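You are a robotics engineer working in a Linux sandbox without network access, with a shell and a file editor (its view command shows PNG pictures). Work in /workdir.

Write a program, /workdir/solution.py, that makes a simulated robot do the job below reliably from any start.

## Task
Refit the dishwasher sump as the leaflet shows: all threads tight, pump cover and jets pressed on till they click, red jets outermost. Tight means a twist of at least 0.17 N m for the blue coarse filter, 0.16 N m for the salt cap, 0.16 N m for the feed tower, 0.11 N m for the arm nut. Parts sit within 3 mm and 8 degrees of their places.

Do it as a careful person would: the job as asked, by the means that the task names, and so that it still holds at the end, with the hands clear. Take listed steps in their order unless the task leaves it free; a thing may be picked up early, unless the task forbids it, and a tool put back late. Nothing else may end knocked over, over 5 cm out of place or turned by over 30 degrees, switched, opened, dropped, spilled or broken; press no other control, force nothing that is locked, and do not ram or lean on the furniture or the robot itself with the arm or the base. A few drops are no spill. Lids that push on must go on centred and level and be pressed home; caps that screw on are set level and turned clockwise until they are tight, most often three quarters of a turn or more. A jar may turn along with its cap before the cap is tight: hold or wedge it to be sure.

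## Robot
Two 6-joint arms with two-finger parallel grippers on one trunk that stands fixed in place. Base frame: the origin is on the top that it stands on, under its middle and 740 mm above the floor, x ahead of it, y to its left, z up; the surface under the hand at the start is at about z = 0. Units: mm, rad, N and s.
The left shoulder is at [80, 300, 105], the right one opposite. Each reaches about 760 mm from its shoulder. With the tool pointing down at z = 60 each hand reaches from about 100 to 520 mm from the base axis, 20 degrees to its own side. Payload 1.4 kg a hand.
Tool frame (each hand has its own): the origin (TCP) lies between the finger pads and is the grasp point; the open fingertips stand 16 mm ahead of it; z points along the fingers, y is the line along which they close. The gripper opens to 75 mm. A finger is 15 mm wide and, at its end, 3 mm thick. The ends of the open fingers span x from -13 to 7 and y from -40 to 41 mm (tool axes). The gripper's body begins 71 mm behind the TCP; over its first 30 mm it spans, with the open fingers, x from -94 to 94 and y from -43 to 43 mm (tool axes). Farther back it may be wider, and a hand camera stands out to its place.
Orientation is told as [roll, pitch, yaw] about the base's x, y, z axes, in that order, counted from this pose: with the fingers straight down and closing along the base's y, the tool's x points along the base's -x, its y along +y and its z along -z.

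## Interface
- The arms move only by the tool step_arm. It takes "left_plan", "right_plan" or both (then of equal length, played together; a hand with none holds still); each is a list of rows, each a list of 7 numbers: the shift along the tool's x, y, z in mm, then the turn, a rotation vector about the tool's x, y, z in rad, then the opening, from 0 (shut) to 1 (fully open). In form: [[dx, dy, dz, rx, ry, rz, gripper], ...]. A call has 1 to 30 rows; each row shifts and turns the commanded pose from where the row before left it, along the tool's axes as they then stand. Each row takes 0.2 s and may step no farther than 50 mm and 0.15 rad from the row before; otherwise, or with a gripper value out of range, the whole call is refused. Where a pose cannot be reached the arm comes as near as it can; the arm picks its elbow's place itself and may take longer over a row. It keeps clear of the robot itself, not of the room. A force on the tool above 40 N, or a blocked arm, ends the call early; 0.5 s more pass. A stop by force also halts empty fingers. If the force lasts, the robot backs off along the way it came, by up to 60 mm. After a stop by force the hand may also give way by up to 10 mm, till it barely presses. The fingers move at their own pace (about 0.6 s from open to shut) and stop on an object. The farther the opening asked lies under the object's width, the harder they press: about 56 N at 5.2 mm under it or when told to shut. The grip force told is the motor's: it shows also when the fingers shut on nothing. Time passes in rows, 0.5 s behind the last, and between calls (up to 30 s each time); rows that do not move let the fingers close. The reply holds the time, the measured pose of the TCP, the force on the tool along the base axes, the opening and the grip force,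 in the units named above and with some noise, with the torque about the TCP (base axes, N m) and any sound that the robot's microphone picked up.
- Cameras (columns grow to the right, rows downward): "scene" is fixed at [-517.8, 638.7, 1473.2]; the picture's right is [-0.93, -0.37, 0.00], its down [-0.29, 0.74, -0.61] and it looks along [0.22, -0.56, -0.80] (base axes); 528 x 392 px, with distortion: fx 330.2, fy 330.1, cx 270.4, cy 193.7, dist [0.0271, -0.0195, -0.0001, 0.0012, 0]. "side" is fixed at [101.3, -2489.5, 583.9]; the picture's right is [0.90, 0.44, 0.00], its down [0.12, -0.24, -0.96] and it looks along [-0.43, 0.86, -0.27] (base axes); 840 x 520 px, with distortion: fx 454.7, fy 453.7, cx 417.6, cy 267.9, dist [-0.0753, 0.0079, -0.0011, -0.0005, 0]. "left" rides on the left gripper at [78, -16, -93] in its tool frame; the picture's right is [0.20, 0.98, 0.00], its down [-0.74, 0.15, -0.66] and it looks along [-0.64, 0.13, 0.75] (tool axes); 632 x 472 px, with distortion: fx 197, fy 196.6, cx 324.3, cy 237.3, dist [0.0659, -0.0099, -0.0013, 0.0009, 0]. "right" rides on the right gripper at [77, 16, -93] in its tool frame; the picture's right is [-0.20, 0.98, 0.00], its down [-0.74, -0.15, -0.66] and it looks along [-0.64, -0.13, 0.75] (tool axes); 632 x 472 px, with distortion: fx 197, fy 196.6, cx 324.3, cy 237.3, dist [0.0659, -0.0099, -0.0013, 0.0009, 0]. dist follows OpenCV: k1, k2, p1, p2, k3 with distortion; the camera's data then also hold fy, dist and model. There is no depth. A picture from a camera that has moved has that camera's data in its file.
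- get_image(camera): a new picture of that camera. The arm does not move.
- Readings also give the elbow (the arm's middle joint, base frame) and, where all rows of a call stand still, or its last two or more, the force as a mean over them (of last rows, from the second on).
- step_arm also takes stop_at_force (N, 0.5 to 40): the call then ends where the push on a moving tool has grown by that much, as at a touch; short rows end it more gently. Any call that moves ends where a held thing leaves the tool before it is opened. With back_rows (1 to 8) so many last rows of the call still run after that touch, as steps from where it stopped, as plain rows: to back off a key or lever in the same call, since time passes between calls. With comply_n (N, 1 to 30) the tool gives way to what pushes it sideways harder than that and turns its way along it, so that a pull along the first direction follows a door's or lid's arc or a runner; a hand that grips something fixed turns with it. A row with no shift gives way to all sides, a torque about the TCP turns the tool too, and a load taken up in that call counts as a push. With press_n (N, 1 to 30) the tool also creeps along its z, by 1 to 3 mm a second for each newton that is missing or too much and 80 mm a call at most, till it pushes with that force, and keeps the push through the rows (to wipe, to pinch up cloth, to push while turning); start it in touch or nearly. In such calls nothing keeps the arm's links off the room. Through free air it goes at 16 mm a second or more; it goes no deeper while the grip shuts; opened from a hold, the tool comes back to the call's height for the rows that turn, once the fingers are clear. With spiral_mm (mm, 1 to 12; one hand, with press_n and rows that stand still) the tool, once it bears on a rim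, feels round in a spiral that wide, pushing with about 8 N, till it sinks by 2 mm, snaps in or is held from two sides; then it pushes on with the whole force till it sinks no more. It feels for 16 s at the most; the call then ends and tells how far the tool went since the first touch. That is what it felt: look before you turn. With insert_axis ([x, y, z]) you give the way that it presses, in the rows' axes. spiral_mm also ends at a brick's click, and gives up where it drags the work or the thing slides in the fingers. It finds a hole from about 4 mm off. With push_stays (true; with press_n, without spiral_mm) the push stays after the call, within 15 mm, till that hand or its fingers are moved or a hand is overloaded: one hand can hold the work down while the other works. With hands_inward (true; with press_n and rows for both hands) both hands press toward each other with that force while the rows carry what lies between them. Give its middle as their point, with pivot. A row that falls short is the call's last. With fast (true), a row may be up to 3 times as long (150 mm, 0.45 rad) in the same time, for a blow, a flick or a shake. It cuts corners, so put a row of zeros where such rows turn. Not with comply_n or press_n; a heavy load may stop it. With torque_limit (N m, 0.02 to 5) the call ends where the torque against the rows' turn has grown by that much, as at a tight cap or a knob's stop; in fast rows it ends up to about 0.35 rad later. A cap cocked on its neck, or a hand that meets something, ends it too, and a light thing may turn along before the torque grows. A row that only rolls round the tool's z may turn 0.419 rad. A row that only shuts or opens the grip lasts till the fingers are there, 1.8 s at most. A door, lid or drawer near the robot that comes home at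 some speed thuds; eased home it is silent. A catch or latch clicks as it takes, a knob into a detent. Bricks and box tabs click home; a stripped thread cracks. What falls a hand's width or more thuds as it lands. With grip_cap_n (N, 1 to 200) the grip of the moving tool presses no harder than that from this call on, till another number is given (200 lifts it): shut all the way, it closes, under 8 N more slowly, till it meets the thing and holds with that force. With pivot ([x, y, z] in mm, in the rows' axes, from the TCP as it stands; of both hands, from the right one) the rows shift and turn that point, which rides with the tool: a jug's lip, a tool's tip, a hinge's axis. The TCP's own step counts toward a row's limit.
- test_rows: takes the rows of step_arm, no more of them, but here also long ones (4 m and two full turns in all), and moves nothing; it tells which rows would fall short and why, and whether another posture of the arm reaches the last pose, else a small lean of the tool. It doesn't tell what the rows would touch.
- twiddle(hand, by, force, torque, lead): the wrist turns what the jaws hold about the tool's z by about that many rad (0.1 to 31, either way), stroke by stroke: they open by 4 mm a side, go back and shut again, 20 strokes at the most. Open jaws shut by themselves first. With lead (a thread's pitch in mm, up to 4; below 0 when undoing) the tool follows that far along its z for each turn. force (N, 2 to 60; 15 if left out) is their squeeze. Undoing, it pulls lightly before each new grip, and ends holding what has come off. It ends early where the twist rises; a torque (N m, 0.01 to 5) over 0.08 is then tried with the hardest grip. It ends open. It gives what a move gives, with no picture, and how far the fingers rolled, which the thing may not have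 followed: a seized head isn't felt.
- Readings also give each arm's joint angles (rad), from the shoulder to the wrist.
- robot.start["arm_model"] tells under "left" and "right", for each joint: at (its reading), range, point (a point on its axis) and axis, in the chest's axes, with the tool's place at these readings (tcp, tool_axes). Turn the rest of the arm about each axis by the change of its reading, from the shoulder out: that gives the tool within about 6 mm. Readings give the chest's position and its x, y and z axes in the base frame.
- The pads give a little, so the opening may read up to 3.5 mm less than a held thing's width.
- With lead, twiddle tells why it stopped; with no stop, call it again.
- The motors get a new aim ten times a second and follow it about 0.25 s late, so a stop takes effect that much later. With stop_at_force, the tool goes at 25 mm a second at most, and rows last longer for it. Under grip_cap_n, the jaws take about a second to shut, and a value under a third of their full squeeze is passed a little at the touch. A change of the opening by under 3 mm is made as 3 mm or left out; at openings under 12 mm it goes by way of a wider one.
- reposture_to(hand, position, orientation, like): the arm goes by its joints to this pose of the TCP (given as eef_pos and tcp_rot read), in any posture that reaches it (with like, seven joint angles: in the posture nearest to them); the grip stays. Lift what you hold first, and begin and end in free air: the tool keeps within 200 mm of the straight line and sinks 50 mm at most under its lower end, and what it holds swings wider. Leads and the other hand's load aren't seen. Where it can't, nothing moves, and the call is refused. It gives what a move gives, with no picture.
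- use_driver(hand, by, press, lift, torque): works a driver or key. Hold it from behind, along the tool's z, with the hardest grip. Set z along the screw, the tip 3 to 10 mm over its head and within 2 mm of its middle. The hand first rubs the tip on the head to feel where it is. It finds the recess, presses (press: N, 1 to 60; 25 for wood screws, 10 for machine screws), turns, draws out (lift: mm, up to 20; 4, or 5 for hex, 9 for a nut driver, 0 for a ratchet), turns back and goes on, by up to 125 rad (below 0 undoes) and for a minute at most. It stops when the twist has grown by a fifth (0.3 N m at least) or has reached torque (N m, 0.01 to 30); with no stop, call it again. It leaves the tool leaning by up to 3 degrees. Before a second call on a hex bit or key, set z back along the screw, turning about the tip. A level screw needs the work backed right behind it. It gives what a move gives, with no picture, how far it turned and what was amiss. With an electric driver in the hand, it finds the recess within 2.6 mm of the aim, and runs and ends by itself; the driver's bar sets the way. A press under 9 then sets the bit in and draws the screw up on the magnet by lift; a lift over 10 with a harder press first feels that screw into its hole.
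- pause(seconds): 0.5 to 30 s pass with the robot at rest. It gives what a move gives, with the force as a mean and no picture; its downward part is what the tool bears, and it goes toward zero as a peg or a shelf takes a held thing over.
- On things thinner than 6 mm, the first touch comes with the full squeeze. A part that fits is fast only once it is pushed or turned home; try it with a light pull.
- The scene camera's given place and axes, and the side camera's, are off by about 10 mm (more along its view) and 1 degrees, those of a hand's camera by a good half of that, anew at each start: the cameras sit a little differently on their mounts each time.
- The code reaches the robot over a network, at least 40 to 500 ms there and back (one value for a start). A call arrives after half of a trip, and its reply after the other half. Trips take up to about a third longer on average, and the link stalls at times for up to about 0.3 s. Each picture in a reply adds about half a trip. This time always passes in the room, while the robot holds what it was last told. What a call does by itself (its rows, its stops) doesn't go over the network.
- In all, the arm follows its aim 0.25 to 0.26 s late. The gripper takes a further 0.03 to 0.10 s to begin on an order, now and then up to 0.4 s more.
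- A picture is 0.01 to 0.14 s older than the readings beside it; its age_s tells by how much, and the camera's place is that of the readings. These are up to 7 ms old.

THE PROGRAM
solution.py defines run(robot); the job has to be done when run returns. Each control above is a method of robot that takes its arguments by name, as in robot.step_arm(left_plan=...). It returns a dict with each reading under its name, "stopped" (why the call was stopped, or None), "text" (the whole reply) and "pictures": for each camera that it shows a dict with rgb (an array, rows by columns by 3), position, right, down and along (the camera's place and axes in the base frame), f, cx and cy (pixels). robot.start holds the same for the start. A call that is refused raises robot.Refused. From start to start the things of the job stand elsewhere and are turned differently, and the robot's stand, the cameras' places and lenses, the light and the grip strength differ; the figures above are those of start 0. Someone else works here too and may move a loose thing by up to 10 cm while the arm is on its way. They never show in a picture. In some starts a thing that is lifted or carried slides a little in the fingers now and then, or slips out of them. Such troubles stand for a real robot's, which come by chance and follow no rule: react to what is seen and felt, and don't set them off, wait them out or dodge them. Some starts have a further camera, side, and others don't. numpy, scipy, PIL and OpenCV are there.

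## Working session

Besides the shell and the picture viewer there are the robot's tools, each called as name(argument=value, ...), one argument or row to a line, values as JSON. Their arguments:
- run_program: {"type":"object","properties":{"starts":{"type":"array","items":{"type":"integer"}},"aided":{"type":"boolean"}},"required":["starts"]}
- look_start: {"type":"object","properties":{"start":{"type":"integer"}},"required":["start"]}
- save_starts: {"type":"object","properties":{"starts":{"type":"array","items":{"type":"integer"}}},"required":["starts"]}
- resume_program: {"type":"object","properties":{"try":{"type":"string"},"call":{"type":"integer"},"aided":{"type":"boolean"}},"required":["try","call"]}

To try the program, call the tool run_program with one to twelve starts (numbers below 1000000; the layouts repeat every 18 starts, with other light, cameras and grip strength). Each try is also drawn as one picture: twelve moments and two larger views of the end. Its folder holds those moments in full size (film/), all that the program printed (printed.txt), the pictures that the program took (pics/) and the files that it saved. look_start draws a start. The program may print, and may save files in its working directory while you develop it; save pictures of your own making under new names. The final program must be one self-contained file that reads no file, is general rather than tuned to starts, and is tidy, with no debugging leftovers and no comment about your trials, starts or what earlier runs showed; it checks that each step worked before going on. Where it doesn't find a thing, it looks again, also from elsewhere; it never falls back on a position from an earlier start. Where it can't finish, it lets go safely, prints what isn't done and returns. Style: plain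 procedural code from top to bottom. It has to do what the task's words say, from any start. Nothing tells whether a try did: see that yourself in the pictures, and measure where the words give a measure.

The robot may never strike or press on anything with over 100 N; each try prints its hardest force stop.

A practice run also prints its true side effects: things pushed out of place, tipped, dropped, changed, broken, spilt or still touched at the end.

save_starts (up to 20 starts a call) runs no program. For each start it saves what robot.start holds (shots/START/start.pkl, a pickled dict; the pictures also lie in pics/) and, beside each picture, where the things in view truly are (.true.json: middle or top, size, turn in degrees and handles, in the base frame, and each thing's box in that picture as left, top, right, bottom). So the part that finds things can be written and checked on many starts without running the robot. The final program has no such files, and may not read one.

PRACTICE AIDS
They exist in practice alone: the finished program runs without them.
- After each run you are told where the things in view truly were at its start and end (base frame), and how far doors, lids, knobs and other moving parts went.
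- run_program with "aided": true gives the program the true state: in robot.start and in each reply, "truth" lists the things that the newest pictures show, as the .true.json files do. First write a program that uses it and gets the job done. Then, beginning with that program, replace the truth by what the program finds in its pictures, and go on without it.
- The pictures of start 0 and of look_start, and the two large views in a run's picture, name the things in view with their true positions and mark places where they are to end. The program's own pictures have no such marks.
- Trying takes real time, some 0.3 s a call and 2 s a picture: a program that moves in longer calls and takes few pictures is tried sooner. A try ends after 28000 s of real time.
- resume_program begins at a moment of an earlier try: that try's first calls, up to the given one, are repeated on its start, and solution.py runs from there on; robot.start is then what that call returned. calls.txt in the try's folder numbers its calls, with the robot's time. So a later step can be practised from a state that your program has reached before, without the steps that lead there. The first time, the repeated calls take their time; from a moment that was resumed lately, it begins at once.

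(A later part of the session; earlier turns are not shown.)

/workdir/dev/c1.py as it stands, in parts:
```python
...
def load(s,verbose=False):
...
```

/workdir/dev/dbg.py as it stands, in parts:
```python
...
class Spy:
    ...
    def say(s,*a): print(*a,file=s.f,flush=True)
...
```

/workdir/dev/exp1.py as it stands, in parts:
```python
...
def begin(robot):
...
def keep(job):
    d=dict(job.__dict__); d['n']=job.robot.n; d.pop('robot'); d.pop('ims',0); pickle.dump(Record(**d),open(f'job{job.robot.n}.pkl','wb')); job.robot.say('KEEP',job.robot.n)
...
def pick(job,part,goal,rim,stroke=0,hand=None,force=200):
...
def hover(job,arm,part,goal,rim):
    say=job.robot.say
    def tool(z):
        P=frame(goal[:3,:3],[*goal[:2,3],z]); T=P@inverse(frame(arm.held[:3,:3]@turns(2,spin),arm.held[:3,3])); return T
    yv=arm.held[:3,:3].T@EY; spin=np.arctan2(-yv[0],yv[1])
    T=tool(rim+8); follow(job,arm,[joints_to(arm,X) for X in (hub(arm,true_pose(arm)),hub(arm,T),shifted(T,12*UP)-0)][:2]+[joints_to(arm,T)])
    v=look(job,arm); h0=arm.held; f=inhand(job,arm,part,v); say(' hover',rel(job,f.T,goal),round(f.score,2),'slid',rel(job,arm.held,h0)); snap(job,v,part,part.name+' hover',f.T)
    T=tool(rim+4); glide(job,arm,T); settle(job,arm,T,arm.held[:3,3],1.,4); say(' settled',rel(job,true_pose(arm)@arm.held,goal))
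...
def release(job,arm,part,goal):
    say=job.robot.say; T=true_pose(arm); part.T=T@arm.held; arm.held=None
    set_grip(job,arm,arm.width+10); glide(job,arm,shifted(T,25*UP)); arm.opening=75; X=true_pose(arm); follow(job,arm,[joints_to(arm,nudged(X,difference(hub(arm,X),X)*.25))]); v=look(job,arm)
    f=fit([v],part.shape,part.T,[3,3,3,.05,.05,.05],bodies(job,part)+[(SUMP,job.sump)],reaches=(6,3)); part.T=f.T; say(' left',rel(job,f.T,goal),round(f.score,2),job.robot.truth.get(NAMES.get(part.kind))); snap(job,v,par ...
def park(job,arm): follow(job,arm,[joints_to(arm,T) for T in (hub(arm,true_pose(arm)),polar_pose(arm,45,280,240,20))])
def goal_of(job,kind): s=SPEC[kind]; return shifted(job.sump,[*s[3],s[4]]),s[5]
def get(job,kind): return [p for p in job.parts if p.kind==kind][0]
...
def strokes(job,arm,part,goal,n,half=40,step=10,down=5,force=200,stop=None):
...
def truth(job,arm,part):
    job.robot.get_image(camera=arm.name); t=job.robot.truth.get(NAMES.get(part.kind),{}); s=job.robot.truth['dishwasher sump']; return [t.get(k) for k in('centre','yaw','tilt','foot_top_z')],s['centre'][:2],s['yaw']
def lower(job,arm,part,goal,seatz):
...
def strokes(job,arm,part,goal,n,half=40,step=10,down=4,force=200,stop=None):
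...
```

```bash
cd /workdir; cat dev/exp1.py dev/dbg.py
```

```text
from dbg import *
NAMES={'sieve':'flat sieve','strainer':'salt strainer','impeller':'pump impeller','fine filter':'fine filter','pump cover':'pump cover','salt cap':'salt cap','coarse filter':'blue coarse filter','tower':'feed tower','ring':'yellow bearing ring','spray arm':'spray arm','nut':'arm nut'}
# radius, tip floor, pad z, seat xy, final foot z, rim z, hand
SPEC={'sieve':(29.7,4.5,11,FILTER_SEAT,34.8,49.6,'left'),'strainer':(18.1,15.5,11,SALT_SEAT,34.8,47.8,'right'),'impeller':(7,15,11,PUMP_SEAT,34.8,52.5,'right'),
 'fine filter':(22.8,22,5,FILTER_SEAT,34.8,50.5,'left'),'pump cover':(25.4,10,5,PUMP_SEAT,34.8,61.8,'right'),'salt cap':(26,8,5,SALT_SEAT,34.8,59.7,'right'),
 'coarse filter':(24.8,37,9,FILTER_SEAT,36,76.8,'left'),'tower':(15.2,36,5,TOWER_SEAT,34.8,47.5,'left'),'ring':(16.1,1.5,11,TOWER_SEAT,97.1,138.8,'left'),
 'spray arm':(23.1,2.5,9,TOWER_SEAT,106,138.8,'right'),'nut':(15,3,9,TOWER_SEAT,124.2,138.8,'left'),'jet':(7.7,2,11,None,0,0,'right')}
def grasp(kind,g):
    r,tip,pz=SPEC[kind][:3]; pad=np.array([1-(11-pz)*.4,0,pz]); down=np.array([np.sin(g),0,np.cos(g)])
    h=tip+max((np.array(c)-pad)@down for c in ((7.5,0,15.5),(-5,0,15.5)))
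    G=tool_frame((0,0,h),0,g); return shifted(G,-G[:3,:3]@pad)
def begin(robot):
    spy=Spy(robot)
    if robot.start['t']==0:
        job=Record(robot=spy,parts=[],arms={h:new_arm(robot.start,h) for h in ('left','right')}); survey(job)
        su=spy.truth['dishwasher sump']['centre']; job.offset=job.sump[:3,3]-[su[0],su[1],0]
        for k,t in spy.truth.items():
            kind='jet' if 'jet' in k else ([a for a,b in NAMES.items() if b==k]+[None])[0]
            if kind: job.parts.append(Record(name=kind,kind=kind,shape=SHAPES[kind],T=frame(turns(2,np.radians(t['yaw'])),np.array([*t['centre'][:2],t['foot_top_z'][0]])+job.offset)))
        keep(job)
    else:
        job=pickle.load(open(open('/workdir/tmp/resume.txt').read().split()[0],'rb')); job.robot=spy; spy.n=int(open('/workdir/tmp/resume.txt').read().split()[1])
    job.ims=[]; job.labels=[]
    return job
def keep(job):
    d=dict(job.__dict__); d['n']=job.robot.n; d.pop('robot'); d.pop('ims',0); pickle.dump(Record(**d),open(f'job{job.robot.n}.pkl','wb')); job.robot.say('KEEP',job.robot.n)
def snap(job,view,part,label,T=None):
    T=part.T if T is None else T
    job.ims.append(overlay(view,[(part.shape,T),(SUMP,job.sump)],apply(T,(0,0,outline_points(part.shape)[:,2].max()/2)),max(70,2.6*solid_size(part.shape[0])))); job.labels.append(label); sheet(job.ims,5,'sheet.png',job.labels)
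def rel(job,T,goal): return np.r_[T[:3,3]-goal[:3,3]].round(1),round(np.degrees(angle_between(T[:3,2],goal[:3,2])),1)
def hub(arm,T,z=230):
    d=T[:3,3]-arm.base; return polar_pose(arm,np.degrees(np.arctan2(d[1],d[0]))*arm.side,280,z,25)
def choose(job,arm,part,goal,rise,stroke=0):
    best=None; psi=np.arange(36)*np.pi/18; Z=frame(turns(2,psi))
    for g in np.radians(np.arange(0,61,5)):
        G=grasp(part.kind,g); A=part.T@(Z[[0,18]] if part.kind=='spray arm' else Z)@G; B=goal@Z@G
        P,rad=hand_balls(arm,min(75,2*SPEC[part.kind][0]+14)); ob=fixtures(job)+bodies(job,part)
        def m(T,up,soft):
            return np.minimum(np.minimum(ease(arm,T),ease(arm,shifted(T,up*UP))),.3)-.03*np.abs(joints_to(arm,T)[:,4:]).sum(1)+np.minimum(clearance(apply(T,P),rad,ob)-1,0)*.1
        a=m(A,40,0); b=m(B,rise,0)
        if stroke: b=np.minimum(b,np.minimum(np.roll(b,stroke),np.roll(b,-stroke)))
        v=min(a.max(),b.max())-.1*g
        if best is None or v>best[0]: best=(v,g,G,A[a.argmax()],B[b.argmax()],a.max(),b.max())
    job.robot.say(part.name,'pitch',round(np.degrees(best[1])),np.round(best[5:],2).tolist()); return best[2:5]
def inhand(job,arm,part,view,sp=2.):
    T0=view.tool@arm.held; f=fit([view],part.shape,T0,[sp,sp,sp,.05,.05,.05],reaches=(6,3)); arm.held=inverse(view.tool)@f.T; return f
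def pick(job,part,goal,rim,stroke=0,hand=None,force=200):
    say=job.robot.say; arm=job.arms[hand or SPEC[part.kind][6]]; r=SPEC[part.kind][0]
    G,A,B=choose(job,arm,part,goal,rim-goal[2,3]+8,stroke); arm.opening=75
    follow(job,arm,[joints_to(arm,T) for T in (hub(arm,true_pose(arm)),hub(arm,A),shifted(A,40*UP))])
    v=look(job,arm); f=fit([v],part.shape,part.T,[5,5,2,.01,.01,.05],bodies(job,part),shift=10,reaches=(5,3)); say(' look',rel(job,f.T,part.T),round(f.score,2))
    A=shifted(A,f.T[:3,3]-part.T[:3,3]); part.T=f.T; arm.opening=min(75,2*r+14)
    glide(job,arm,A,10); settle(job,arm,A,np.zeros(3),1.5,2); say(' at',difference(true_pose(arm),A)[:3],arm.force)
    held0=inverse(true_pose(arm))@part.T
    set_grip(job,arm,0,force); say(' width',arm.width,2*r,arm.force); arm.held=held0; part.T=None
    glide(job,arm,shifted(A,40*UP)); v=look(job,arm); f=inhand(job,arm,part,v,3); say(' held',rel(job,arm.held,held0),round(f.score,2),'y',arm.held[1,3].round(1),arm.held[1,2].round(3),'F',arm.force); snap(job,v,part,part.name+' held',f.T)
    return arm,B@inverse(G)
def hover(job,arm,part,goal,rim):
    say=job.robot.say
    def tool(z):
        P=frame(goal[:3,:3],[*goal[:2,3],z]); T=P@inverse(frame(arm.held[:3,:3]@turns(2,spin),arm.held[:3,3])); return T
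    yv=arm.held[:3,:3].T@EY; spin=np.arctan2(-yv[0],yv[1])
    T=tool(rim+8); follow(job,arm,[joints_to(arm,X) for X in (hub(arm,true_pose(arm)),hub(arm,T),shifted(T,12*UP)-0)][:2]+[joints_to(arm,T)])
    v=look(job,arm); h0=arm.held; f=inhand(job,arm,part,v); say(' hover',rel(job,f.T,goal),round(f.score,2),'slid',rel(job,arm.held,h0)); snap(job,v,part,part.name+' hover',f.T)
    T=tool(rim+4); glide(job,arm,T); settle(job,arm,T,arm.held[:3,3],1.,4); say(' settled',rel(job,true_pose(arm)@arm.held,goal))
def now(job,arm,goal): return rel(job,true_pose(arm)@arm.held,goal),arm.force,arm.torque.round(2).tolist(),arm.width
def press(job,arm,n,rows=5,**k):
    return send(job,arm,[arm.aim]*rows,press_n=n,insert_axis=(true_pose(arm)[:3,:3].T@-UP).round(4).tolist(),**k)
def release(job,arm,part,goal):
    say=job.robot.say; T=true_pose(arm); part.T=T@arm.held; arm.held=None
    set_grip(job,arm,arm.width+10); glide(job,arm,shifted(T,25*UP)); arm.opening=75; X=true_pose(arm); follow(job,arm,[joints_to(arm,nudged(X,difference(hub(arm,X),X)*.25))]); v=look(job,arm)
    f=fit([v],part.shape,part.T,[3,3,3,.05,.05,.05],bodies(job,part)+[(SUMP,job.sump)],reaches=(6,3)); part.T=f.T; say(' left',rel(job,f.T,goal),round(f.score,2),job.robot.truth.get(NAMES.get(part.kind))); snap(job,v,part,part.name+' left')
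def park(job,arm): follow(job,arm,[joints_to(arm,T) for T in (hub(arm,true_pose(arm)),polar_pose(arm,45,280,240,20))])
def goal_of(job,kind): s=SPEC[kind]; return shifted(job.sump,[*s[3],s[4]]),s[5]
def get(job,kind): return [p for p in job.parts if p.kind==kind][0]
KP=np.array([80,80,80,10,10,10.])
def push_offsets(arm,q,point,force,torque=np.zeros(3)):
    T,P,A=forward(arm.base,q); return (np.cross(A,apply(T,point)-P)@force/1000+A@torque)/KP
def lagtorque(arm):
    T,P,A=forward(arm.base,arm.q); J=np.c_[np.cross(A,apply(T,arm.held[:3,3])-P)/1000,A]
    return np.linalg.solve(J,KP*(arm.aim-arm.q))
def resync(job,arm):
    pass
def strokes(job,arm,part,goal,n,half=40,step=10,down=5,force=200,stop=None):
    say=job.robot.say; c=goal[:3,3]
    T0=true_pose(arm); T0=swung(T0,apply(T0,arm.held[:3,3]),aligning((T0@arm.held)[:3,2],UP)); T0=shifted(T0,(c-apply(T0,arm.held[:3,3]))*(1,1,0)); a0=0; total=0; w=arm.width
    for k in range(n):
        for a in np.arange(a0-step,-half-1,-step):
            z=(true_pose(arm)@arm.held)[2,3]; T0=shifted(T0,UP*(z-(T0@arm.held)[2,3]))
            q=joints_to(arm,swung(T0,c,UP*np.radians(a))); q0=joints_to(arm,swung(T0,c,UP*np.radians(a+step)))
            aim=q+FRICTION_LAG*np.tanh((q-q0)/.005)+push_offsets(arm,q,arm.held[:3,3],-down*UP)
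            r=send(job,arm,in_steps(arm,[arm.aim,aim],36)[1:]); total+=step
            d=np.degrees(turn_vector(true_pose(arm)[:3,:3]@T0[:3,:3].T)[2])
            tz=arm.torque[2]+np.cross(true_pose(arm)[:3,3]-c,arm.force)[2]/1000
            say('  ',total,'a',a,round(d,1),rel(job,true_pose(arm)@arm.held,goal)[0],'F',arm.force,'tz %.2f'%tz,'lag %.2f'%lagtorque(arm)[5],arm.width)
            if 'crack' in r['text'] or (stop and tz>stop): return
        T=swung(T0,c,UP*np.radians(-half)); follow(job,arm,[joints_to(arm,T)])
        set_grip(job,arm,w+10)
        follow(job,arm,[joints_to(arm,swung(T0,c,UP*np.radians(a))) for a in np.arange(-half+10,half+1,10)]); a0=half
        set_grip(job,arm,0,force); say(' regrip',arm.width,arm.force)
def aimfor(arm,T,q0,force):
    q=joints_to(arm,T); return q+FRICTION_LAG*np.tanh((q-q0)/.005)+push_offsets(arm,q,arm.held[:3,3],force)
def truth(job,arm,part):
    job.robot.get_image(camera=arm.name); t=job.robot.truth.get(NAMES.get(part.kind),{}); s=job.robot.truth['dishwasher sump']; return [t.get(k) for k in('centre','yaw','tilt','foot_top_z')],s['centre'][:2],s['yaw']
def lower(job,arm,part,goal,seatz):
    say=job.robot.say
    T=true_pose(arm); P=T@arm.held; T=swung(T,P[:3,3],aligning(P[:3,2],UP)); T=shifted(T,(goal[:3,3]-P[:3,3])*(1,1,0))
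    def at(z): return shifted(T,UP*(z-P[2,3]))
    z=lambda:(true_pose(arm)@arm.held)[2,3]
    for k in range(6):
        r=glide(job,arm,at(seatz-6),5,stop_at_force=4); say('  down',*now(job,arm,goal))
        if z()<seatz+2: break
        z0=z()
        for rad in (3,5,7):
            qs=[arm.q]; aims=[]
            for a in np.linspace(0,2*np.pi,9):
                X=shifted(at(z0),rad*np.array([np.cos(a),np.sin(a),0])); aims.append(joints_to(arm,X)+push_offsets(arm,arm.q,arm.held[:3,3],-5*UP))
            aims.append(joints_to(arm,at(z0))+push_offsets(arm,arm.q,arm.held[:3,3],-5*UP))
            send(job,arm,np.array(aims)); say('  wiggle',rad,*now(job,arm,goal))
            if z()<z0-1.8: break
        else: break
def strokes(job,arm,part,goal,n,half=40,step=10,down=4,force=200,stop=None):
    say=job.robot.say; c=goal[:3,3]
    T0=true_pose(arm); T0=swung(T0,apply(T0,arm.held[:3,3]),aligning((T0@arm.held)[:3,2],UP)); T0=shifted(T0,(c-apply(T0,arm.held[:3,3]))*(1,1,0)); a0=0; total=0; w=arm.width
    say('  truth',*truth(job,arm,part))
    for k in range(n):
        for a in np.arange(a0-step,-half-1,-step):
            z=(true_pose(arm)@arm.held)[2,3]; T0=shifted(T0,UP*(z-(T0@arm.held)[2,3]))
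            aim=aimfor(arm,swung(T0,c,UP*np.radians(a)),joints_to(arm,swung(T0,c,UP*np.radians(a+step))),-down*UP)
            r=send(job,arm,in_steps(arm,[arm.aim,aim],36)[1:]); total+=step
            d=np.degrees(turn_vector(true_pose(arm)[:3,:3]@T0[:3,:3].T)[2])
            tz=arm.torque[2]+np.cross(true_pose(arm)[:3,3]-c,arm.force)[2]/1000
            say('  ',total,'a',a,round(d,1),*rel(job,true_pose(arm)@arm.held,goal),'F',arm.force,'tz %.2f'%tz,'lag %.2f'%lagtorque(arm)[5],arm.width)
            if 'crack' in r['text'] or (stop and tz>stop): say('  truth',*truth(job,arm,part)); return
        say('  truth',*truth(job,arm,part))
        send(job,arm,[joints_to(arm,swung(T0,c,UP*np.radians(-half)))])
        set_grip(job,arm,w+10)
        follow(job,arm,[joints_to(arm,swung(T0,c,UP*np.radians(a))) for a in np.arange(-half+10,half+1,10)]); a0=half
        set_grip(job,arm,0,force); say(' regrip',arm.width,arm.force)
def strokes(job,arm,part,goal,n,half=40,down=4,force=200,stop=None,after=12):
    say=job.robot.say; c=goal[:3,3]
    T0=true_pose(arm); T0=swung(T0,apply(T0,arm.held[:3,3]),aligning((T0@arm.held)[:3,2],UP)); T0=shifted(T0,(c-apply(T0,arm.held[:3,3]))*(1,1,0)); a=0; total=0; w=arm.width
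    say('  truth',*truth(job,arm,part)); step=20; fine=0
    for k in range(n):
        tzs=[]
        while a-step>=-half:
            a-=step
            z=(true_pose(arm)@arm.held)[2,3]; T0=shifted(T0,UP*(z-(T0@arm.held)[2,3]))
            aim=aimfor(arm,swung(T0,c,UP*np.radians(a)),joints_to(arm,swung(T0,c,UP*np.radians(a+10))),-down*UP)
            r=send(job,arm,in_steps(arm,[arm.aim,aim],36)[1:]); total+=step
            d=np.degrees(turn_vector(true_pose(arm)[:3,:3]@T0[:3,:3].T)[2])
            tz=arm.torque[2]+np.cross(true_pose(arm)[:3,3]-c,arm.force)[2]/1000; tzs.append(round(float(tz),2))
            if tz>.17 or fine:
                step=4; fine+=1
                say('  ',total,'a',a,round(d,1),*rel(job,true_pose(arm)@arm.held,goal),'F',arm.force,'tz %.2f'%tz,arm.width,truth(job,arm,part)[0][1])
            if 'crack' in r['text'] or (stop and tz>stop) or fine>after: say('  truth',*truth(job,arm,part)); send(job,arm,[arm.q]); return
        say('  ',total,tzs,*rel(job,true_pose(arm)@arm.held,goal),*truth(job,arm,part)[0][1:])
        send(job,arm,[joints_to(arm,swung(T0,c,UP*np.radians(a)))])
        set_grip(job,arm,w+10)
        follow(job,arm,[joints_to(arm,swung(T0,c,UP*np.radians(b))) for b in np.arange(a+10,half+1,10)]); a=half
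        set_grip(job,arm,0,force)
import sys; sys.path.insert(0,'/workdir/src')
from f_motion import *
import pickle,time,os
np.set_printoptions(precision=1,suppress=True,linewidth=200)
class Spy:
    """wraps robot: logs every call to log.txt"""
    def __init__(s,robot): s.r=robot; s.start=robot.start; s.Refused=robot.Refused; s.n=0; s.truth={}; s.note_truth(robot.start); s.f=open('log.txt','w'); s.pics=0; s.t=robot.start.get('t',0)
    def note_truth(s,r):
        for t in r.get('truth') or []:
            if 'tilt' in t and t['size'][0]<300: s.truth[t['name']+(str(round(t['centre'][0]/15))+','+str(round(t['centre'][1]/15)) if 'jet' in t['name'] else '')]=t
    def say(s,*a): print(*a,file=s.f,flush=True)
    def __getattr__(s,m):
        def f(**k):
            r=getattr(s.r,m)(**k); s.n+=1; s.note_truth(r); s.t=r.get('t',s.t)
            if m=='get_image': s.pics+=1
            else:
                ex=[l for l in r['text'].split('\n') if not l.startswith(('t:','left_','right_','chest','left joints','right joints','head'))]
                if ex: s.say('  !',s.n,'t',s.t,' | '.join(ex))
            return r
        return f
def overlay(view,items,P,size,n=300):
    eye=view.T[:3,3]; d=np.asarray(P,float)-eye; D=norm(d); d/=D
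    u=unit(np.cross(d,UP)); w=np.cross(d,u); gg=(np.mgrid[0:n,0:n]-n/2)*size/n
    uv=project(view,P+gg[1][...,None]*u+gg[0][...,None]*w).astype(np.float32)
    im=cv2.remap(view.rgb,uv[...,0],uv[...,1],cv2.INTER_CUBIC)
    for k,(s,T) in enumerate(items):
        for q in apply(T,visible_edges(view,s,T,[o for j,o in enumerate(items) if j!=k])[0])-eye:
            if q@d>10: cv2.circle(im,tuple(((np.array([q@u,q@w])/(q@d)*D*n/size+n/2)*16).astype(int).clip(-99999,99999).tolist()),13,(255,0,255),-1,cv2.LINE_AA,4)
    return im
def sheet(ims,cols,name='/workdir/tmp/a.png',labels=None):
    H=max(i.shape[0] for i in ims);W=max(i.shape[1] for i in ims); o=np.zeros(((len(ims)+cols-1)//cols*H,cols*W,3),np.uint8)
    for k,i in enumerate(ims):
        i=np.ascontiguousarray(i).copy()
        if labels: cv2.putText(i,str(labels[k]),(4,14),0,0.45,(0,0,0),3); cv2.putText(i,str(labels[k]),(4,14),0,0.45,(255,255,0),1)
        o[k//cols*H:k//cols*H+i.shape[0],k%cols*W:k%cols*W+i.shape[1]]=i
    cv2.imwrite(name,o[...,::-1])
```

View /workdir/start0/pics/000_left.png

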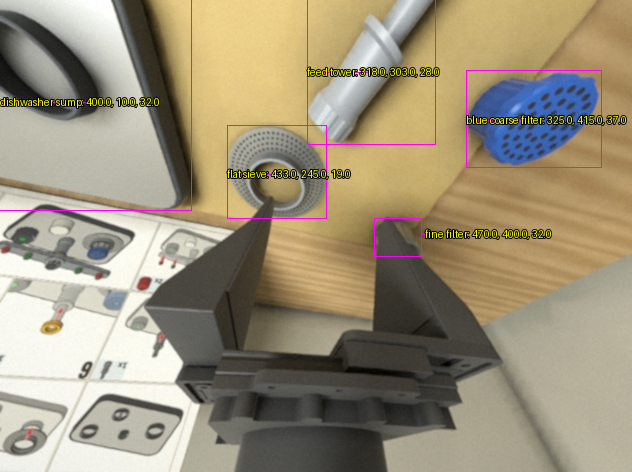

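```bash
cd /workdir; cat dev/l1.py; python dev/l1.py | cut -c1-400 | head -60; cat tmp/resume.txt; ls runs/012_start8
```

```text
import json,glob,numpy as np,pickle,os
sh={'pump impeller':'imp','flat sieve':'sv','fine filter':'ff','salt strainer':'str','spray arm':'arm','pump cover':'cov','blue coarse filter':'bl','salt cap':'cap','feed tower':'tw','arm nut':'nut','red jet':'R','green jet':'G','yellow bearing ring':'ring'}
A={}
for s in range(18):
    th={}
    for f in glob.glob(f'../shots/{s}/pics/*.true.json'):
        for t in json.load(open(f))['things']: th[t['name'],tuple(t['centre'])]=t
    if os.path.exists(f'../runs/006_start{s}/things.pkl'):
        for t in pickle.load(open(f'../runs/006_start{s}/things.pkl','rb')):
            if not any(k[0]==t['name'] and np.linalg.norm(np.subtract(k[1],t['centre']))<6 for k in th): th[t['name'],tuple(t['centre'])]=t
    A[s]=list(th.values())
    su=([t['centre'] for t in A[s] if t['name']=='dishwasher sump']+[[0,0]])[0]
    print(s,'S%d,%d'%tuple(su[:2]),' '.join('%s%d,%d%s'%(sh[t['name']],*t['centre'][:2],'/%d'%t['tilt'] if t['tilt']>3 else '') for t in sorted(A[s],key=lambda t:t['name']) if t['name'] in sh and 'ring' not in t['name']))
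pickle.dump(A,open('layouts.pkl','wb'))
0 S0,0 
1 S0,0 
2 S0,0 
3 S0,0 
4 S0,0 
5 S0,0 
6 S0,0 
7 S0,0 
8 S0,0 
9 S0,0 
10 S0,0 
11 S0,0 
12 S0,0 
13 S0,0 
14 S0,0 
15 S0,0 
16 S0,0 
17 S0,0 
/workdir/runs/009_start8/job36.pkl 154
calls.txt
film
film.png
job316.pkl
job386.pkl
job540.pkl
log.txt
pics
printed.txt
sheet.png
solution.py
```

```bash
cd /workdir; rm -f layouts.pkl; cd dev; python l1.py; python - <<'E'
import pickle
A=pickle.load(open('layouts.pkl','rb'))
for t in A[8]: print(t)
E
tail -5 ../runs/012_start8/log.txt; tail -3 ../runs/012_start8/calls.txt | cut -c1-200
```

```text
0 S400,10 nut179,157 bl325,415 tw318,303/91 ff470,400 sv433,245 G449,-273 G324,-235 cov283,-309 imp161,-72 R482,-201 R529,-340/180 cap392,-378 str317,-173 arm246,10
1 S400,-40 nut195,244 bl322,345 tw335,194/91 ff475,325 sv433,195 G491,-470 G434,-440 cov222,-213 imp201,-411/27 R386,-218 R382,-426 cap455,-359 str343,-255 arm148,-7
2 S400,160 nut181,375 bl323,541 tw356,422/91 ff409,556 sv457,384 G461,-196 G306,-180 cov194,-142/15 imp172,42 R497,-106 R389,-16 cap442,-273/16 str301,-32 arm246,160
3 S400,60 nut280,345 bl488,473 tw347,349/91 ff355,427 sv457,352 G419,-218 G306,-320 cov188,-228/13 imp242,-329 R415,-136 R412,-368 cap479,-262 str362,-157 arm186,78
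4 S400,60 nut152,355 bl292,372 tw464,452/87 ff354,471 sv433,295 G432,-329 G495,-369/90 cov227,-273 imp238,-107 R530,-158/134 R482,-253 cap322,-280 str375,-127 arm245,97
5 S400,160 nut162,392 bl377,517 tw532,716/91 ff515,441/24 sv341,406 G523,-206/134 G298,-76 cov272,-220 imp172,-58 R458,-14 R392,-139 cap426,-273/16 str343,-55 arm219,177
6 S400,60 nut223,247 bl420,446 tw327,281/91 ff330,525/90 sv433,295 G409,-182 G388,-411/90 cov273,-188 imp156,-79 R493,-130 R441,-342 cap296,-312 str343,-155 arm246,60
7 S400,60 nut148,312 bl294,459 tw502,470/80 ff403,390 sv433,295 G401,-170 G298,-175 cov172,-84 imp162,85 R456,-105 R410,-378/134 cap479,-350 str399,-123 arm246,60
8 S400,-40 nut194,211 bl343,351 tw333,215 ff473,318 sv433,195 G485,-388 cov248,-25 imp154,20 R428,-210 R483,-324 cap326,-355 str373,-219 arm166,-316
9 S400,60 bl326,473 tw333,315 ff436,492/21 sv432,308 G348,-209 G411,-251 cov251,-193 imp171,58 R492,-158 R404,-298 cap507,-357/15 str348,-116 arm246,60
10 S0,0 nut182,459 bl462,396 tw343,475/91 ff327,572 sv445,534 G477,-269 G353,-252 cov279,-157 imp150,-11 R514,-42 R377,-209 cap437,-201 str313,-36 arm230,127
11 S400,10 nut251,356 bl332,401 tw418,417/91 ff438,355 sv433,245 G501,-372 G355,-245 cov229,-345 imp249,-175 R392,-170 R297,-272 cap360,-336 str343,-205 arm203,67/17
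12 S400,160 nut170,335 bl301,487 tw333,415 ff358,622/90 sv433,395 G343,-143 G413,-86 cov218,-155 imp177,23 R451,-48 R313,-218 cap509,-234/24 str343,-55 arm246,160
13 S350,-40 nut125,241 bl356,295 tw265,385/80 ff417,393/20 sv383,195 G349,-261 G443,-287 cov117,-167 imp150,-410/26 R398,-230 R425,-443 cap295,-331 str286,-232 arm196,-40
14 S400,110 nut198,356/23 bl393,569/82 tw295,435/91 ff494,446 sv433,345 G396,-297 G532,-308/134 cov162,-203 imp177,9 R412,-86 R515,-233/90 cap424,-206 str479,-79 arm246,110
15 S0,0 nut194,382 bl345,581/82 tw320,457/91 ff440,488 sv433,345 G400,-254 cov168,-132 R404,-102 R515,-117/90 cap409,-175 str350,-93 arm246,110
16 S400,260 nut176,508 bl403,705/82 tw331,593/91 ff521,641/18 sv433,495 G482,2 G407,-168 cov194,-74/16 imp203,-3/32 R521,49/90 R416,-101 cap344,-11 str450,64 arm217,317
17 S400,260 nut171,590 bl437,704/82 tw364,678/80 ff337,604 sv433,495 G404,-52 G515,-74 cov188,-79/13 imp252,22 R471,71 R427,-155 cap290,-105 str356,43 arm204,225/23
{'name': 'pump impeller', 'centre': [154.0, 20.0, 14.0], 'size': [34.0, 34.0, 27.0], 'yaw': 127.0, 'tilt': 0, 'foot_top_z': [0.0, 27.0]}
{'name': 'flat sieve', 'centre': [433.0, 195.0, 19.0], 'size': [104.0, 104.0, 16.0], 'yaw': -90.0, 'tilt': 0, 'foot_top_z': [11.0, 27.0], 'box': [176, 117, 280, 214]}
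{'name': 'fine filter', 'centre': [473.0, 318.0, 32.0], 'size': [46.0, 46.0, 42.0], 'yaw': 30.0, 'tilt': 0, 'foot_top_z': [11.0, 53.0], 'box': [311, 209, 352, 258]}
{'name': 'salt strainer', 'centre': [373.0, -219.0, 24.0], 'size': [36.0, 36.0, 25.0], 'yaw': 87.0, 'tilt': 0, 'foot_top_z': [11.0, 36.0]}
{'name': 'yellow bearing ring', 'centre': [253.0, 195.0, 26.0], 'size': [32.0, 32.0, 9.0], 'yaw': -90.0, 'tilt': 0, 'foot_top_z': [21.0, 30.0]}
{'name': 'spray arm', 'centre': [166.0, -316.0, 13.0], 'size': [296.0, 46.0, 25.0], 'yaw': -99.0, 'tilt': 0, 'foot_top_z': [0.0, 25.0]}
{'name': 'pump cover', 'centre': [248.0, -25.0, 28.0], 'size': [51.0, 51.0, 33.0], 'yaw': 87.0, 'tilt': 0, 'foot_top_z': [11.0, 44.0]}
{'name': 'blue coarse filter', 'centre': [343.0, 351.0, 37.0], 'size': [50.0, 50.0, 52.0], 'yaw': 170.0, 'tilt': 0, 'foot_top_z': [11.0, 63.0], 'box': [379, 81, 463, 168]}
{'name': 'salt cap', 'centre': [326.0, -355.0, 27.0], 'size': [52.0, 52.0, 31.0], 'yaw': 180.0, 'tilt': 0, 'foot_top_z': [11.0, 42.0]}
{'name': 'feed tower', 'centre': [333.0, 215.0, 63.0], 'size': [36.0, 36.0, 104.0], 'yaw': -90.0, 'tilt': 0, 'foot_top_z': [11.0, 115.0], 'box': [125, 2, 268, 98]}
{'name': 'arm nut', 'centre': [194.0, 211.0, 10.0], 'size': [30.0, 30.0, 20.0], 'yaw': -159.0, 'tilt': 0, 'foot_top_z': [0.0, 20.0]}
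{'name': 'red jet', 'centre': [428.0, -210.0, 20.0], 'size': [16.0, 16.0, 18.0], 'yaw': 145.0, 'tilt': 0, 'foot_top_z': [11.0, 29.0]}
{'name': 'green jet', 'centre': [485.0, -388.0, 20.0], 'size': [16.0, 16.0, 18.0], 'yaw': 116.0, 'tilt': 0, 'foot_top_z': [11.0, 29.0]}
{'name': 'red jet', 'centre': [483.0, -324.0, 20.0], 'size': [16.0, 16.0, 18.0], 'yaw': 36.0, 'tilt': 0, 'foot_top_z': [11.0, 29.0]}
{'name': 'dishwasher sump', 'centre': [400.0, -40.0, 32.0], 'size': [284.0, 188.0, 42.0], 'yaw': -90.0, 'tilt': 0, 'foot_top_z': [11.0, 53.0], 'box': [-6, -10, 148, 207]}
{'name': 'beige work board', 'centre': [358.0, -40.0, 11.0], 'size': [840.0, 296.0, 21.0], 'yaw': -90.0, 'tilt': 0, 'foot_top_z': [0.0, 21.0], 'box': [59, -10, 499, 247]}
   1096 a 24 26.1 [ 1.1  1.1 -9.5] 0.2 F [ 2.3 -3.4  6. ] tz 0.33 31.1 -110.0
   1100 a 20 24.1 [ 1.6 -0.1 -9.8] 0.9 F [ 0.1 -4.8  4.5] tz 0.80 30.9 -110.0
  truth [[422.0, -40.0, 87.0], -110.0, 0, [35.0, 139.0]] [400.0, -40.0] -91.0
 left (array([ 2.2, -0.1, -2.3]), np.float64(2.0)) 0.62 {'name': 'feed tower', 'centre': [422.0, -40.0, 87.0], 'size': [36.0, 36.0, 104.0], 'yaw': -110.0, 'tilt': 0, 'foot_top_z': [35.0, 139.0]}
KEEP 540
538 746.8 s step_arm
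539 747.8 s step_arm
540 747.9 s get_image
```

View /workdir/runs/012_start8/film.png

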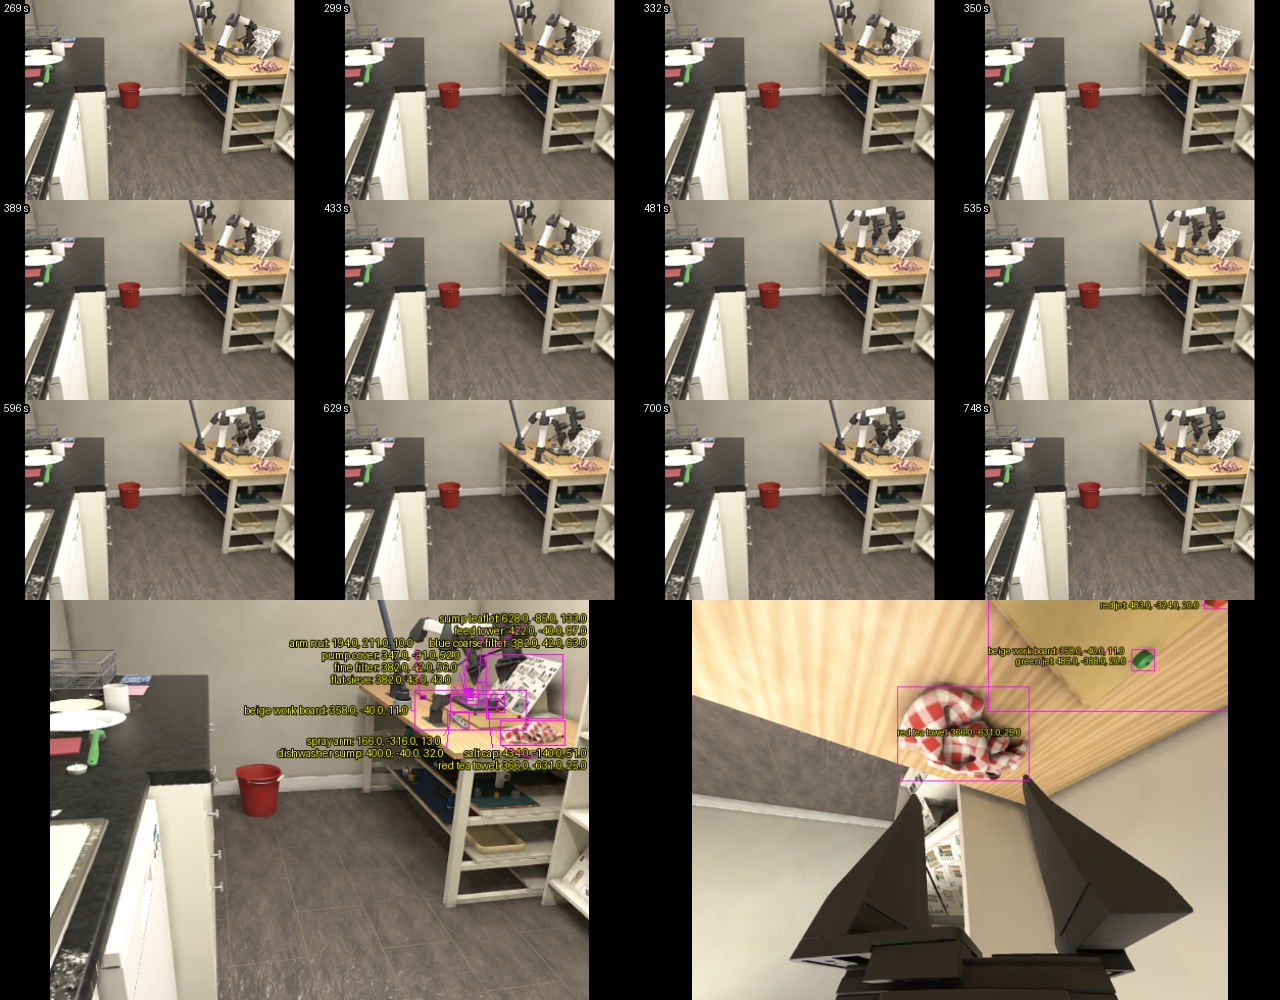

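```bash
cd /workdir; echo "/workdir/runs/012_start8/job540.pkl 540" > tmp/resume.txt
cat > solution.py <<'E'
import sys; sys.path.insert(0,'/workdir/dev')
from exp1 import *
def run(robot):
    job=begin(robot); say=job.robot.say
    tw=get(job,'tower'); tw.T=goal_of(job,'tower')[0]
    for kind,seat in (('ring',97.1),('spray arm',106),('nut',133)):
        part=get(job,kind); goal,rim=goal_of(job,kind)
        arm,goal=pick(job,part,goal,rim,stroke=4*(kind=='nut')); hover(job,arm,part,goal,rim); keep(job)
        lower(job,arm,part,goal,seat); say(truth(job,arm,part))
        if kind=='nut': strokes(job,arm,part,goal,20,stop=.45)
        release(job,arm,part,goal); park(job,arm); keep(job)
E
```

```text
(no output)
```

resume_program(
  try="012_start8",
  call=540,
  aided=true,
)

```text
start 8: the program crashed; ended at 806 s after 42 calls; force stops 0; side effects: none; picture: runs/013_start8/film.png
truly, at the start (base frame, mm): pump impeller middle [154.0, 20.0, 14.0], turned 127.0 degrees; flat sieve middle [433.0, 195.0, 19.0], turned -90.0 degrees; fine filter middle [473.0, 318.0, 32.0], turned 30.0 degrees; salt strainer middle [373.0, -219.0, 24.0], turned 87.0 degrees; yellow bearing ring middle [253.0, 195.0, 26.0], turned -90.0 degrees; spray arm middle [166.0, -316.0, 13.0], turned -99.0 degrees; pump cover middle [248.0, -25.0, 28.0], turned 87.0 degrees; blue coarse filter middle [343.0, 351.0, 37.0], turned 170.0 degrees; salt cap middle [326.0, -355.0, 27.0], turned 180.0 degrees; feed tower middle [333.0, 215.0, 63.0], turned -90.0 degrees; arm nut middle [194.0, 211.0, 10.0], turned -159.0 degrees; red jet middle [428.0, -210.0, 20.0], turned 145.0 degrees; green jet middle [485.0, -388.0, 20.0], turned 116.0 degrees; red jet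 middle [483.0, -324.0, 20.0], turned 36.0 degrees; dishwasher sump middle [400.0, -40.0, 32.0], turned -90.0 degrees; beige work board middle [358.0, -40.0, 11.0], turned -90.0 degrees
truly, at the end (base frame, mm): flat sieve middle [382.0, 42.0, 43.0], turned -131.0 degrees; fine filter middle [382.0, 42.0, 56.0], turned -38.0 degrees; yellow bearing ring middle [421.0, -40.0, 102.0], turned -131.0 degrees; spray arm middle [166.0, -316.0, 13.0], turned -99.0 degrees; pump cover middle [347.0, -91.0, 52.0], turned 71.0 degrees; blue coarse filter middle [383.0, 42.0, 63.0], turned 98.0 degrees; salt cap middle [434.0, -140.0, 51.0], turned -150.0 degrees; feed tower middle [422.0, -40.0, 87.0], turned -114.0 degrees; arm nut middle [194.0, 211.0, 10.0], turned -159.0 degrees; red jet middle [428.0, -210.0, 20.0], turned 145.0 degrees; green jet middle [485.0, -388.0, 20.0], turned 116.0 degrees; green jet middle [292.0, -242.0, 20.0], turned -139.0 degrees; red jet middle [483.0, -324.0, 20.0], turned 36.0 degrees; dishwasher sump middle [400.0, -40.0, 32.0], turned -91.0 degrees; beige work board middle [358.0, -40.0, 11.0], turned -90.0 degrees; sump leaflet middle [628.0, -85.0, 133.0], turned -90.0 degrees
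Traceback (most recent call last):
  File "solution.py", line 9, in run
    lower(job,arm,part,goal,seat); say(truth(job,arm,part))
    ~~~~~^^^^^^^^^^^^^^^^^^^^^^^^
  File "/workdir/dev/exp1.py", line 119, in lower
    send(job,arm,np.array(aims)); say('  wiggle',rad,*now(job,arm,goal))
    ~~~~^^^^^^^^^^^^^^^^^^^^^^^^
  File "/workdir/src/f_motion.py", line 20, in send
    reply = call(job, "step_arm", **{arm.name + "_plan": rows.round(6).tolist()}, **options)
  File "/workdir/src/f_motion.py", line 7, in call
    reply = getattr(job.robot, method)(**arguments)
  File "/workdir/dev/dbg.py", line 14, in f
    r=getattr(s.r,m)(**k); s.n+=1; s.note_truth(r); s.t=r.get('t',s.t)
Refused: row 1 steps farther than a row can; nothing moved
```

```bash
cd /workdir; cat runs/013_start8/log.txt | cut -c1-250
```

```text
ring pitch 30 [0.27, 0.3]
 look (array([-1.2, -2.7,  1. ]), np.float64(0.1)) 0.71
 at [ 0.2 -1.1  0.8] [-0.6 -1.2  1.3]
 width 30.7 32.2 [ 0.  -0.9  0.7]
 held (array([-0.5, -1.2, -1.4]), np.float64(0.3)) 0.76 y -0.0 0.001 F [-0.4  1.1 -1.7]
 hover (array([-3.5, -0.7, 50.1]), np.float64(0.4)) 0.69 slid (array([ 0.3, -0.1, -0.3]), np.float64(0.2))
 settled (array([ 0.2, -0.5, 47.2]), np.float64(0.4))
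KEEP 552
  ! 553 t 762.6 stopped in row 3 (left hand): the force on the tool changed by as much as was asked; the commanded pose now lies on the row's line, as far along as the tool got
  down (array([ 1.7, -0.1, 40.4]), np.float64(0.2)) [-0.6  1.  -1.5] [0.0, -0.04, 0.0] 30.7
  wiggle 3 (array([ 1. ,  0.1, 38.2]), np.float64(0.5)) [ 2.6 -2.2  1.1] [0.0, 0.0, -0.01] 30.7
  ! 555 t 767.1 stopped in row 3 (left hand): the force on the tool changed by as much as was asked; the commanded pose now lies on the row's line, as far along as the tool got
  down (array([ 1.8, -0.4, 32.6]), np.float64(0.1)) [ 2.  -1.6  0.1] [0.05, 0.01, 0.02] 30.7
  wiggle 3 (array([ 0.7, -0.1, 17.1]), np.float64(0.8)) [ 2.3 -1.7 -0.2] [-0.01, -0.07, 0.07] 30.7
  ! 557 t 770.7 stopped in row 1 (left hand): the force on the tool changed by as much as was asked; the commanded pose now lies on the row's line, as far along as the tool got
  down (array([ 1.4, -1.2, 14.5]), np.float64(0.4)) [ 0.8 -2.3  1.4] [-0.03, -0.02, 0.01] 30.7
  wiggle 3 (array([-0.2, -0.7,  0.5]), np.float64(0.3)) [ 3.7 -3.5  0.5] [-0.03, -0.03, -0.02] 30.7
  ! 559 t 774.5 stopped in row 1 (left hand): the force on the tool changed by as much as was asked; the commanded pose now lies on the row's line, as far along as the tool got
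  down (array([ 0.6, -0.9,  0.3]), np.float64(0.2)) [-1.   1.3 -0.5] [0.0, 0.01, -0.03] 30.7
([[421.0, -40.0, 102.0], -131.0, 0, [97.0, 106.0]], [400.0, -40.0], -91.0)
 left (array([ 0.8, -1. , -0.5]), np.float64(0.6)) 0.77 {'name': 'yellow bearing ring', 'centre': [421.0, -40.0, 102.0], 'size': [32.0, 32.0, 9.0], 'yaw': -131.0, 'tilt': 0, 'foot_top_z': [97.0, 106.0]}
KEEP 565
spray arm pitch 0 [-0.83, -0.34]
  ! 566 t 787.5 right hand out of reach, approached as far as the arm can: row 22 (row 22: the arm would meet the robot's body; short by 8.0 mm and 0.052 rad)
 look (array([-0.9, -3.5,  3.1]), np.float64(0.2)) 0.66
  ! 568 t 789.0 right hand out of reach, approached as far as the arm can: row 1 (row 1: the arm would meet the robot's body; short by 12.0 mm and 0.035 rad)
  ! 569 t 789.8 right hand out of reach, approached as far as the arm can: row 1 (row 1: the arm would meet the robot's body; short by 8.0 mm and 0.017 rad)
  ! 570 t 790.6 right hand out of reach, approached as far as the arm can: row 1 (row 1: the arm would meet the robot's body; short by 17.0 mm and 0.035 rad)
 at [13.9  2.9 43.4] [ 0.4 -0.2  0.3]
 width 0.0 46.2 [ 0.6 -0.3  0.2]
 held (array([-1.9, -1.9, -0.9]), np.float64(1.0)) 0.12 y 13.2 -0.054 F [ 0.5 -0.6  0.3]
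  ! 574 t 799.6 right hand out of reach, approached as far as the arm can: row 29 (row 29: joint 4 at its end (1 is at the shoulder); short by 7.0 mm and 0.105 rad)
 hover (array([-115. ,  -46.7,   78.6]), np.float64(20.7)) 0.17 slid (array([ 1.5, -1.7,  0.4]), np.float64(1.4))
  ! 576 t 800.8 right hand out of reach, approached as far as the arm can: row 2 (row 2: joint 4 at its end (1 is at the shoulder); short by 5.0 mm and 0.052 rad)
  ! 577 t 801.8 right hand out of reach, approached as far as the arm can: row 2 (row 2: joint 4 at its end (1 is at the shoulder); short by 4.0 mm and 0.052 rad)
  ! 578 t 802.8 right hand out of reach, approached as far as the arm can: row 2 (row 2: joint 4 at its end (1 is at the shoulder); short by 4.0 mm and 0.052 rad)
  ! 579 t 803.7 right hand out of reach, approached as far as the arm can: row 2 (row 2: joint 4 at its end (1 is at the shoulder); short by 5.0 mm and 0.052 rad)
  ! 580 t 804.5 right hand out of reach, approached as far as the arm can: row 1 (row 1: joint 4 at its end (1 is at the shoulder); short by 3.0 mm and 0.035 rad)
 settled (array([-89.9, -45.9,  62.7]), np.float64(17.9))
KEEP 580
  ! 581 t 805.5 right hand out of reach, approached as far as the arm can: row 2 (row 2: joint 4 at its end (1 is at the shoulder); short by 5.0 mm and 0.017 rad)
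  down (array([-85.6, -45.3,  56.5]), np.float64(17.0)) [-2.5 -0.8 -1.6] [0.02, 0.03, 0.04] 0.0
```

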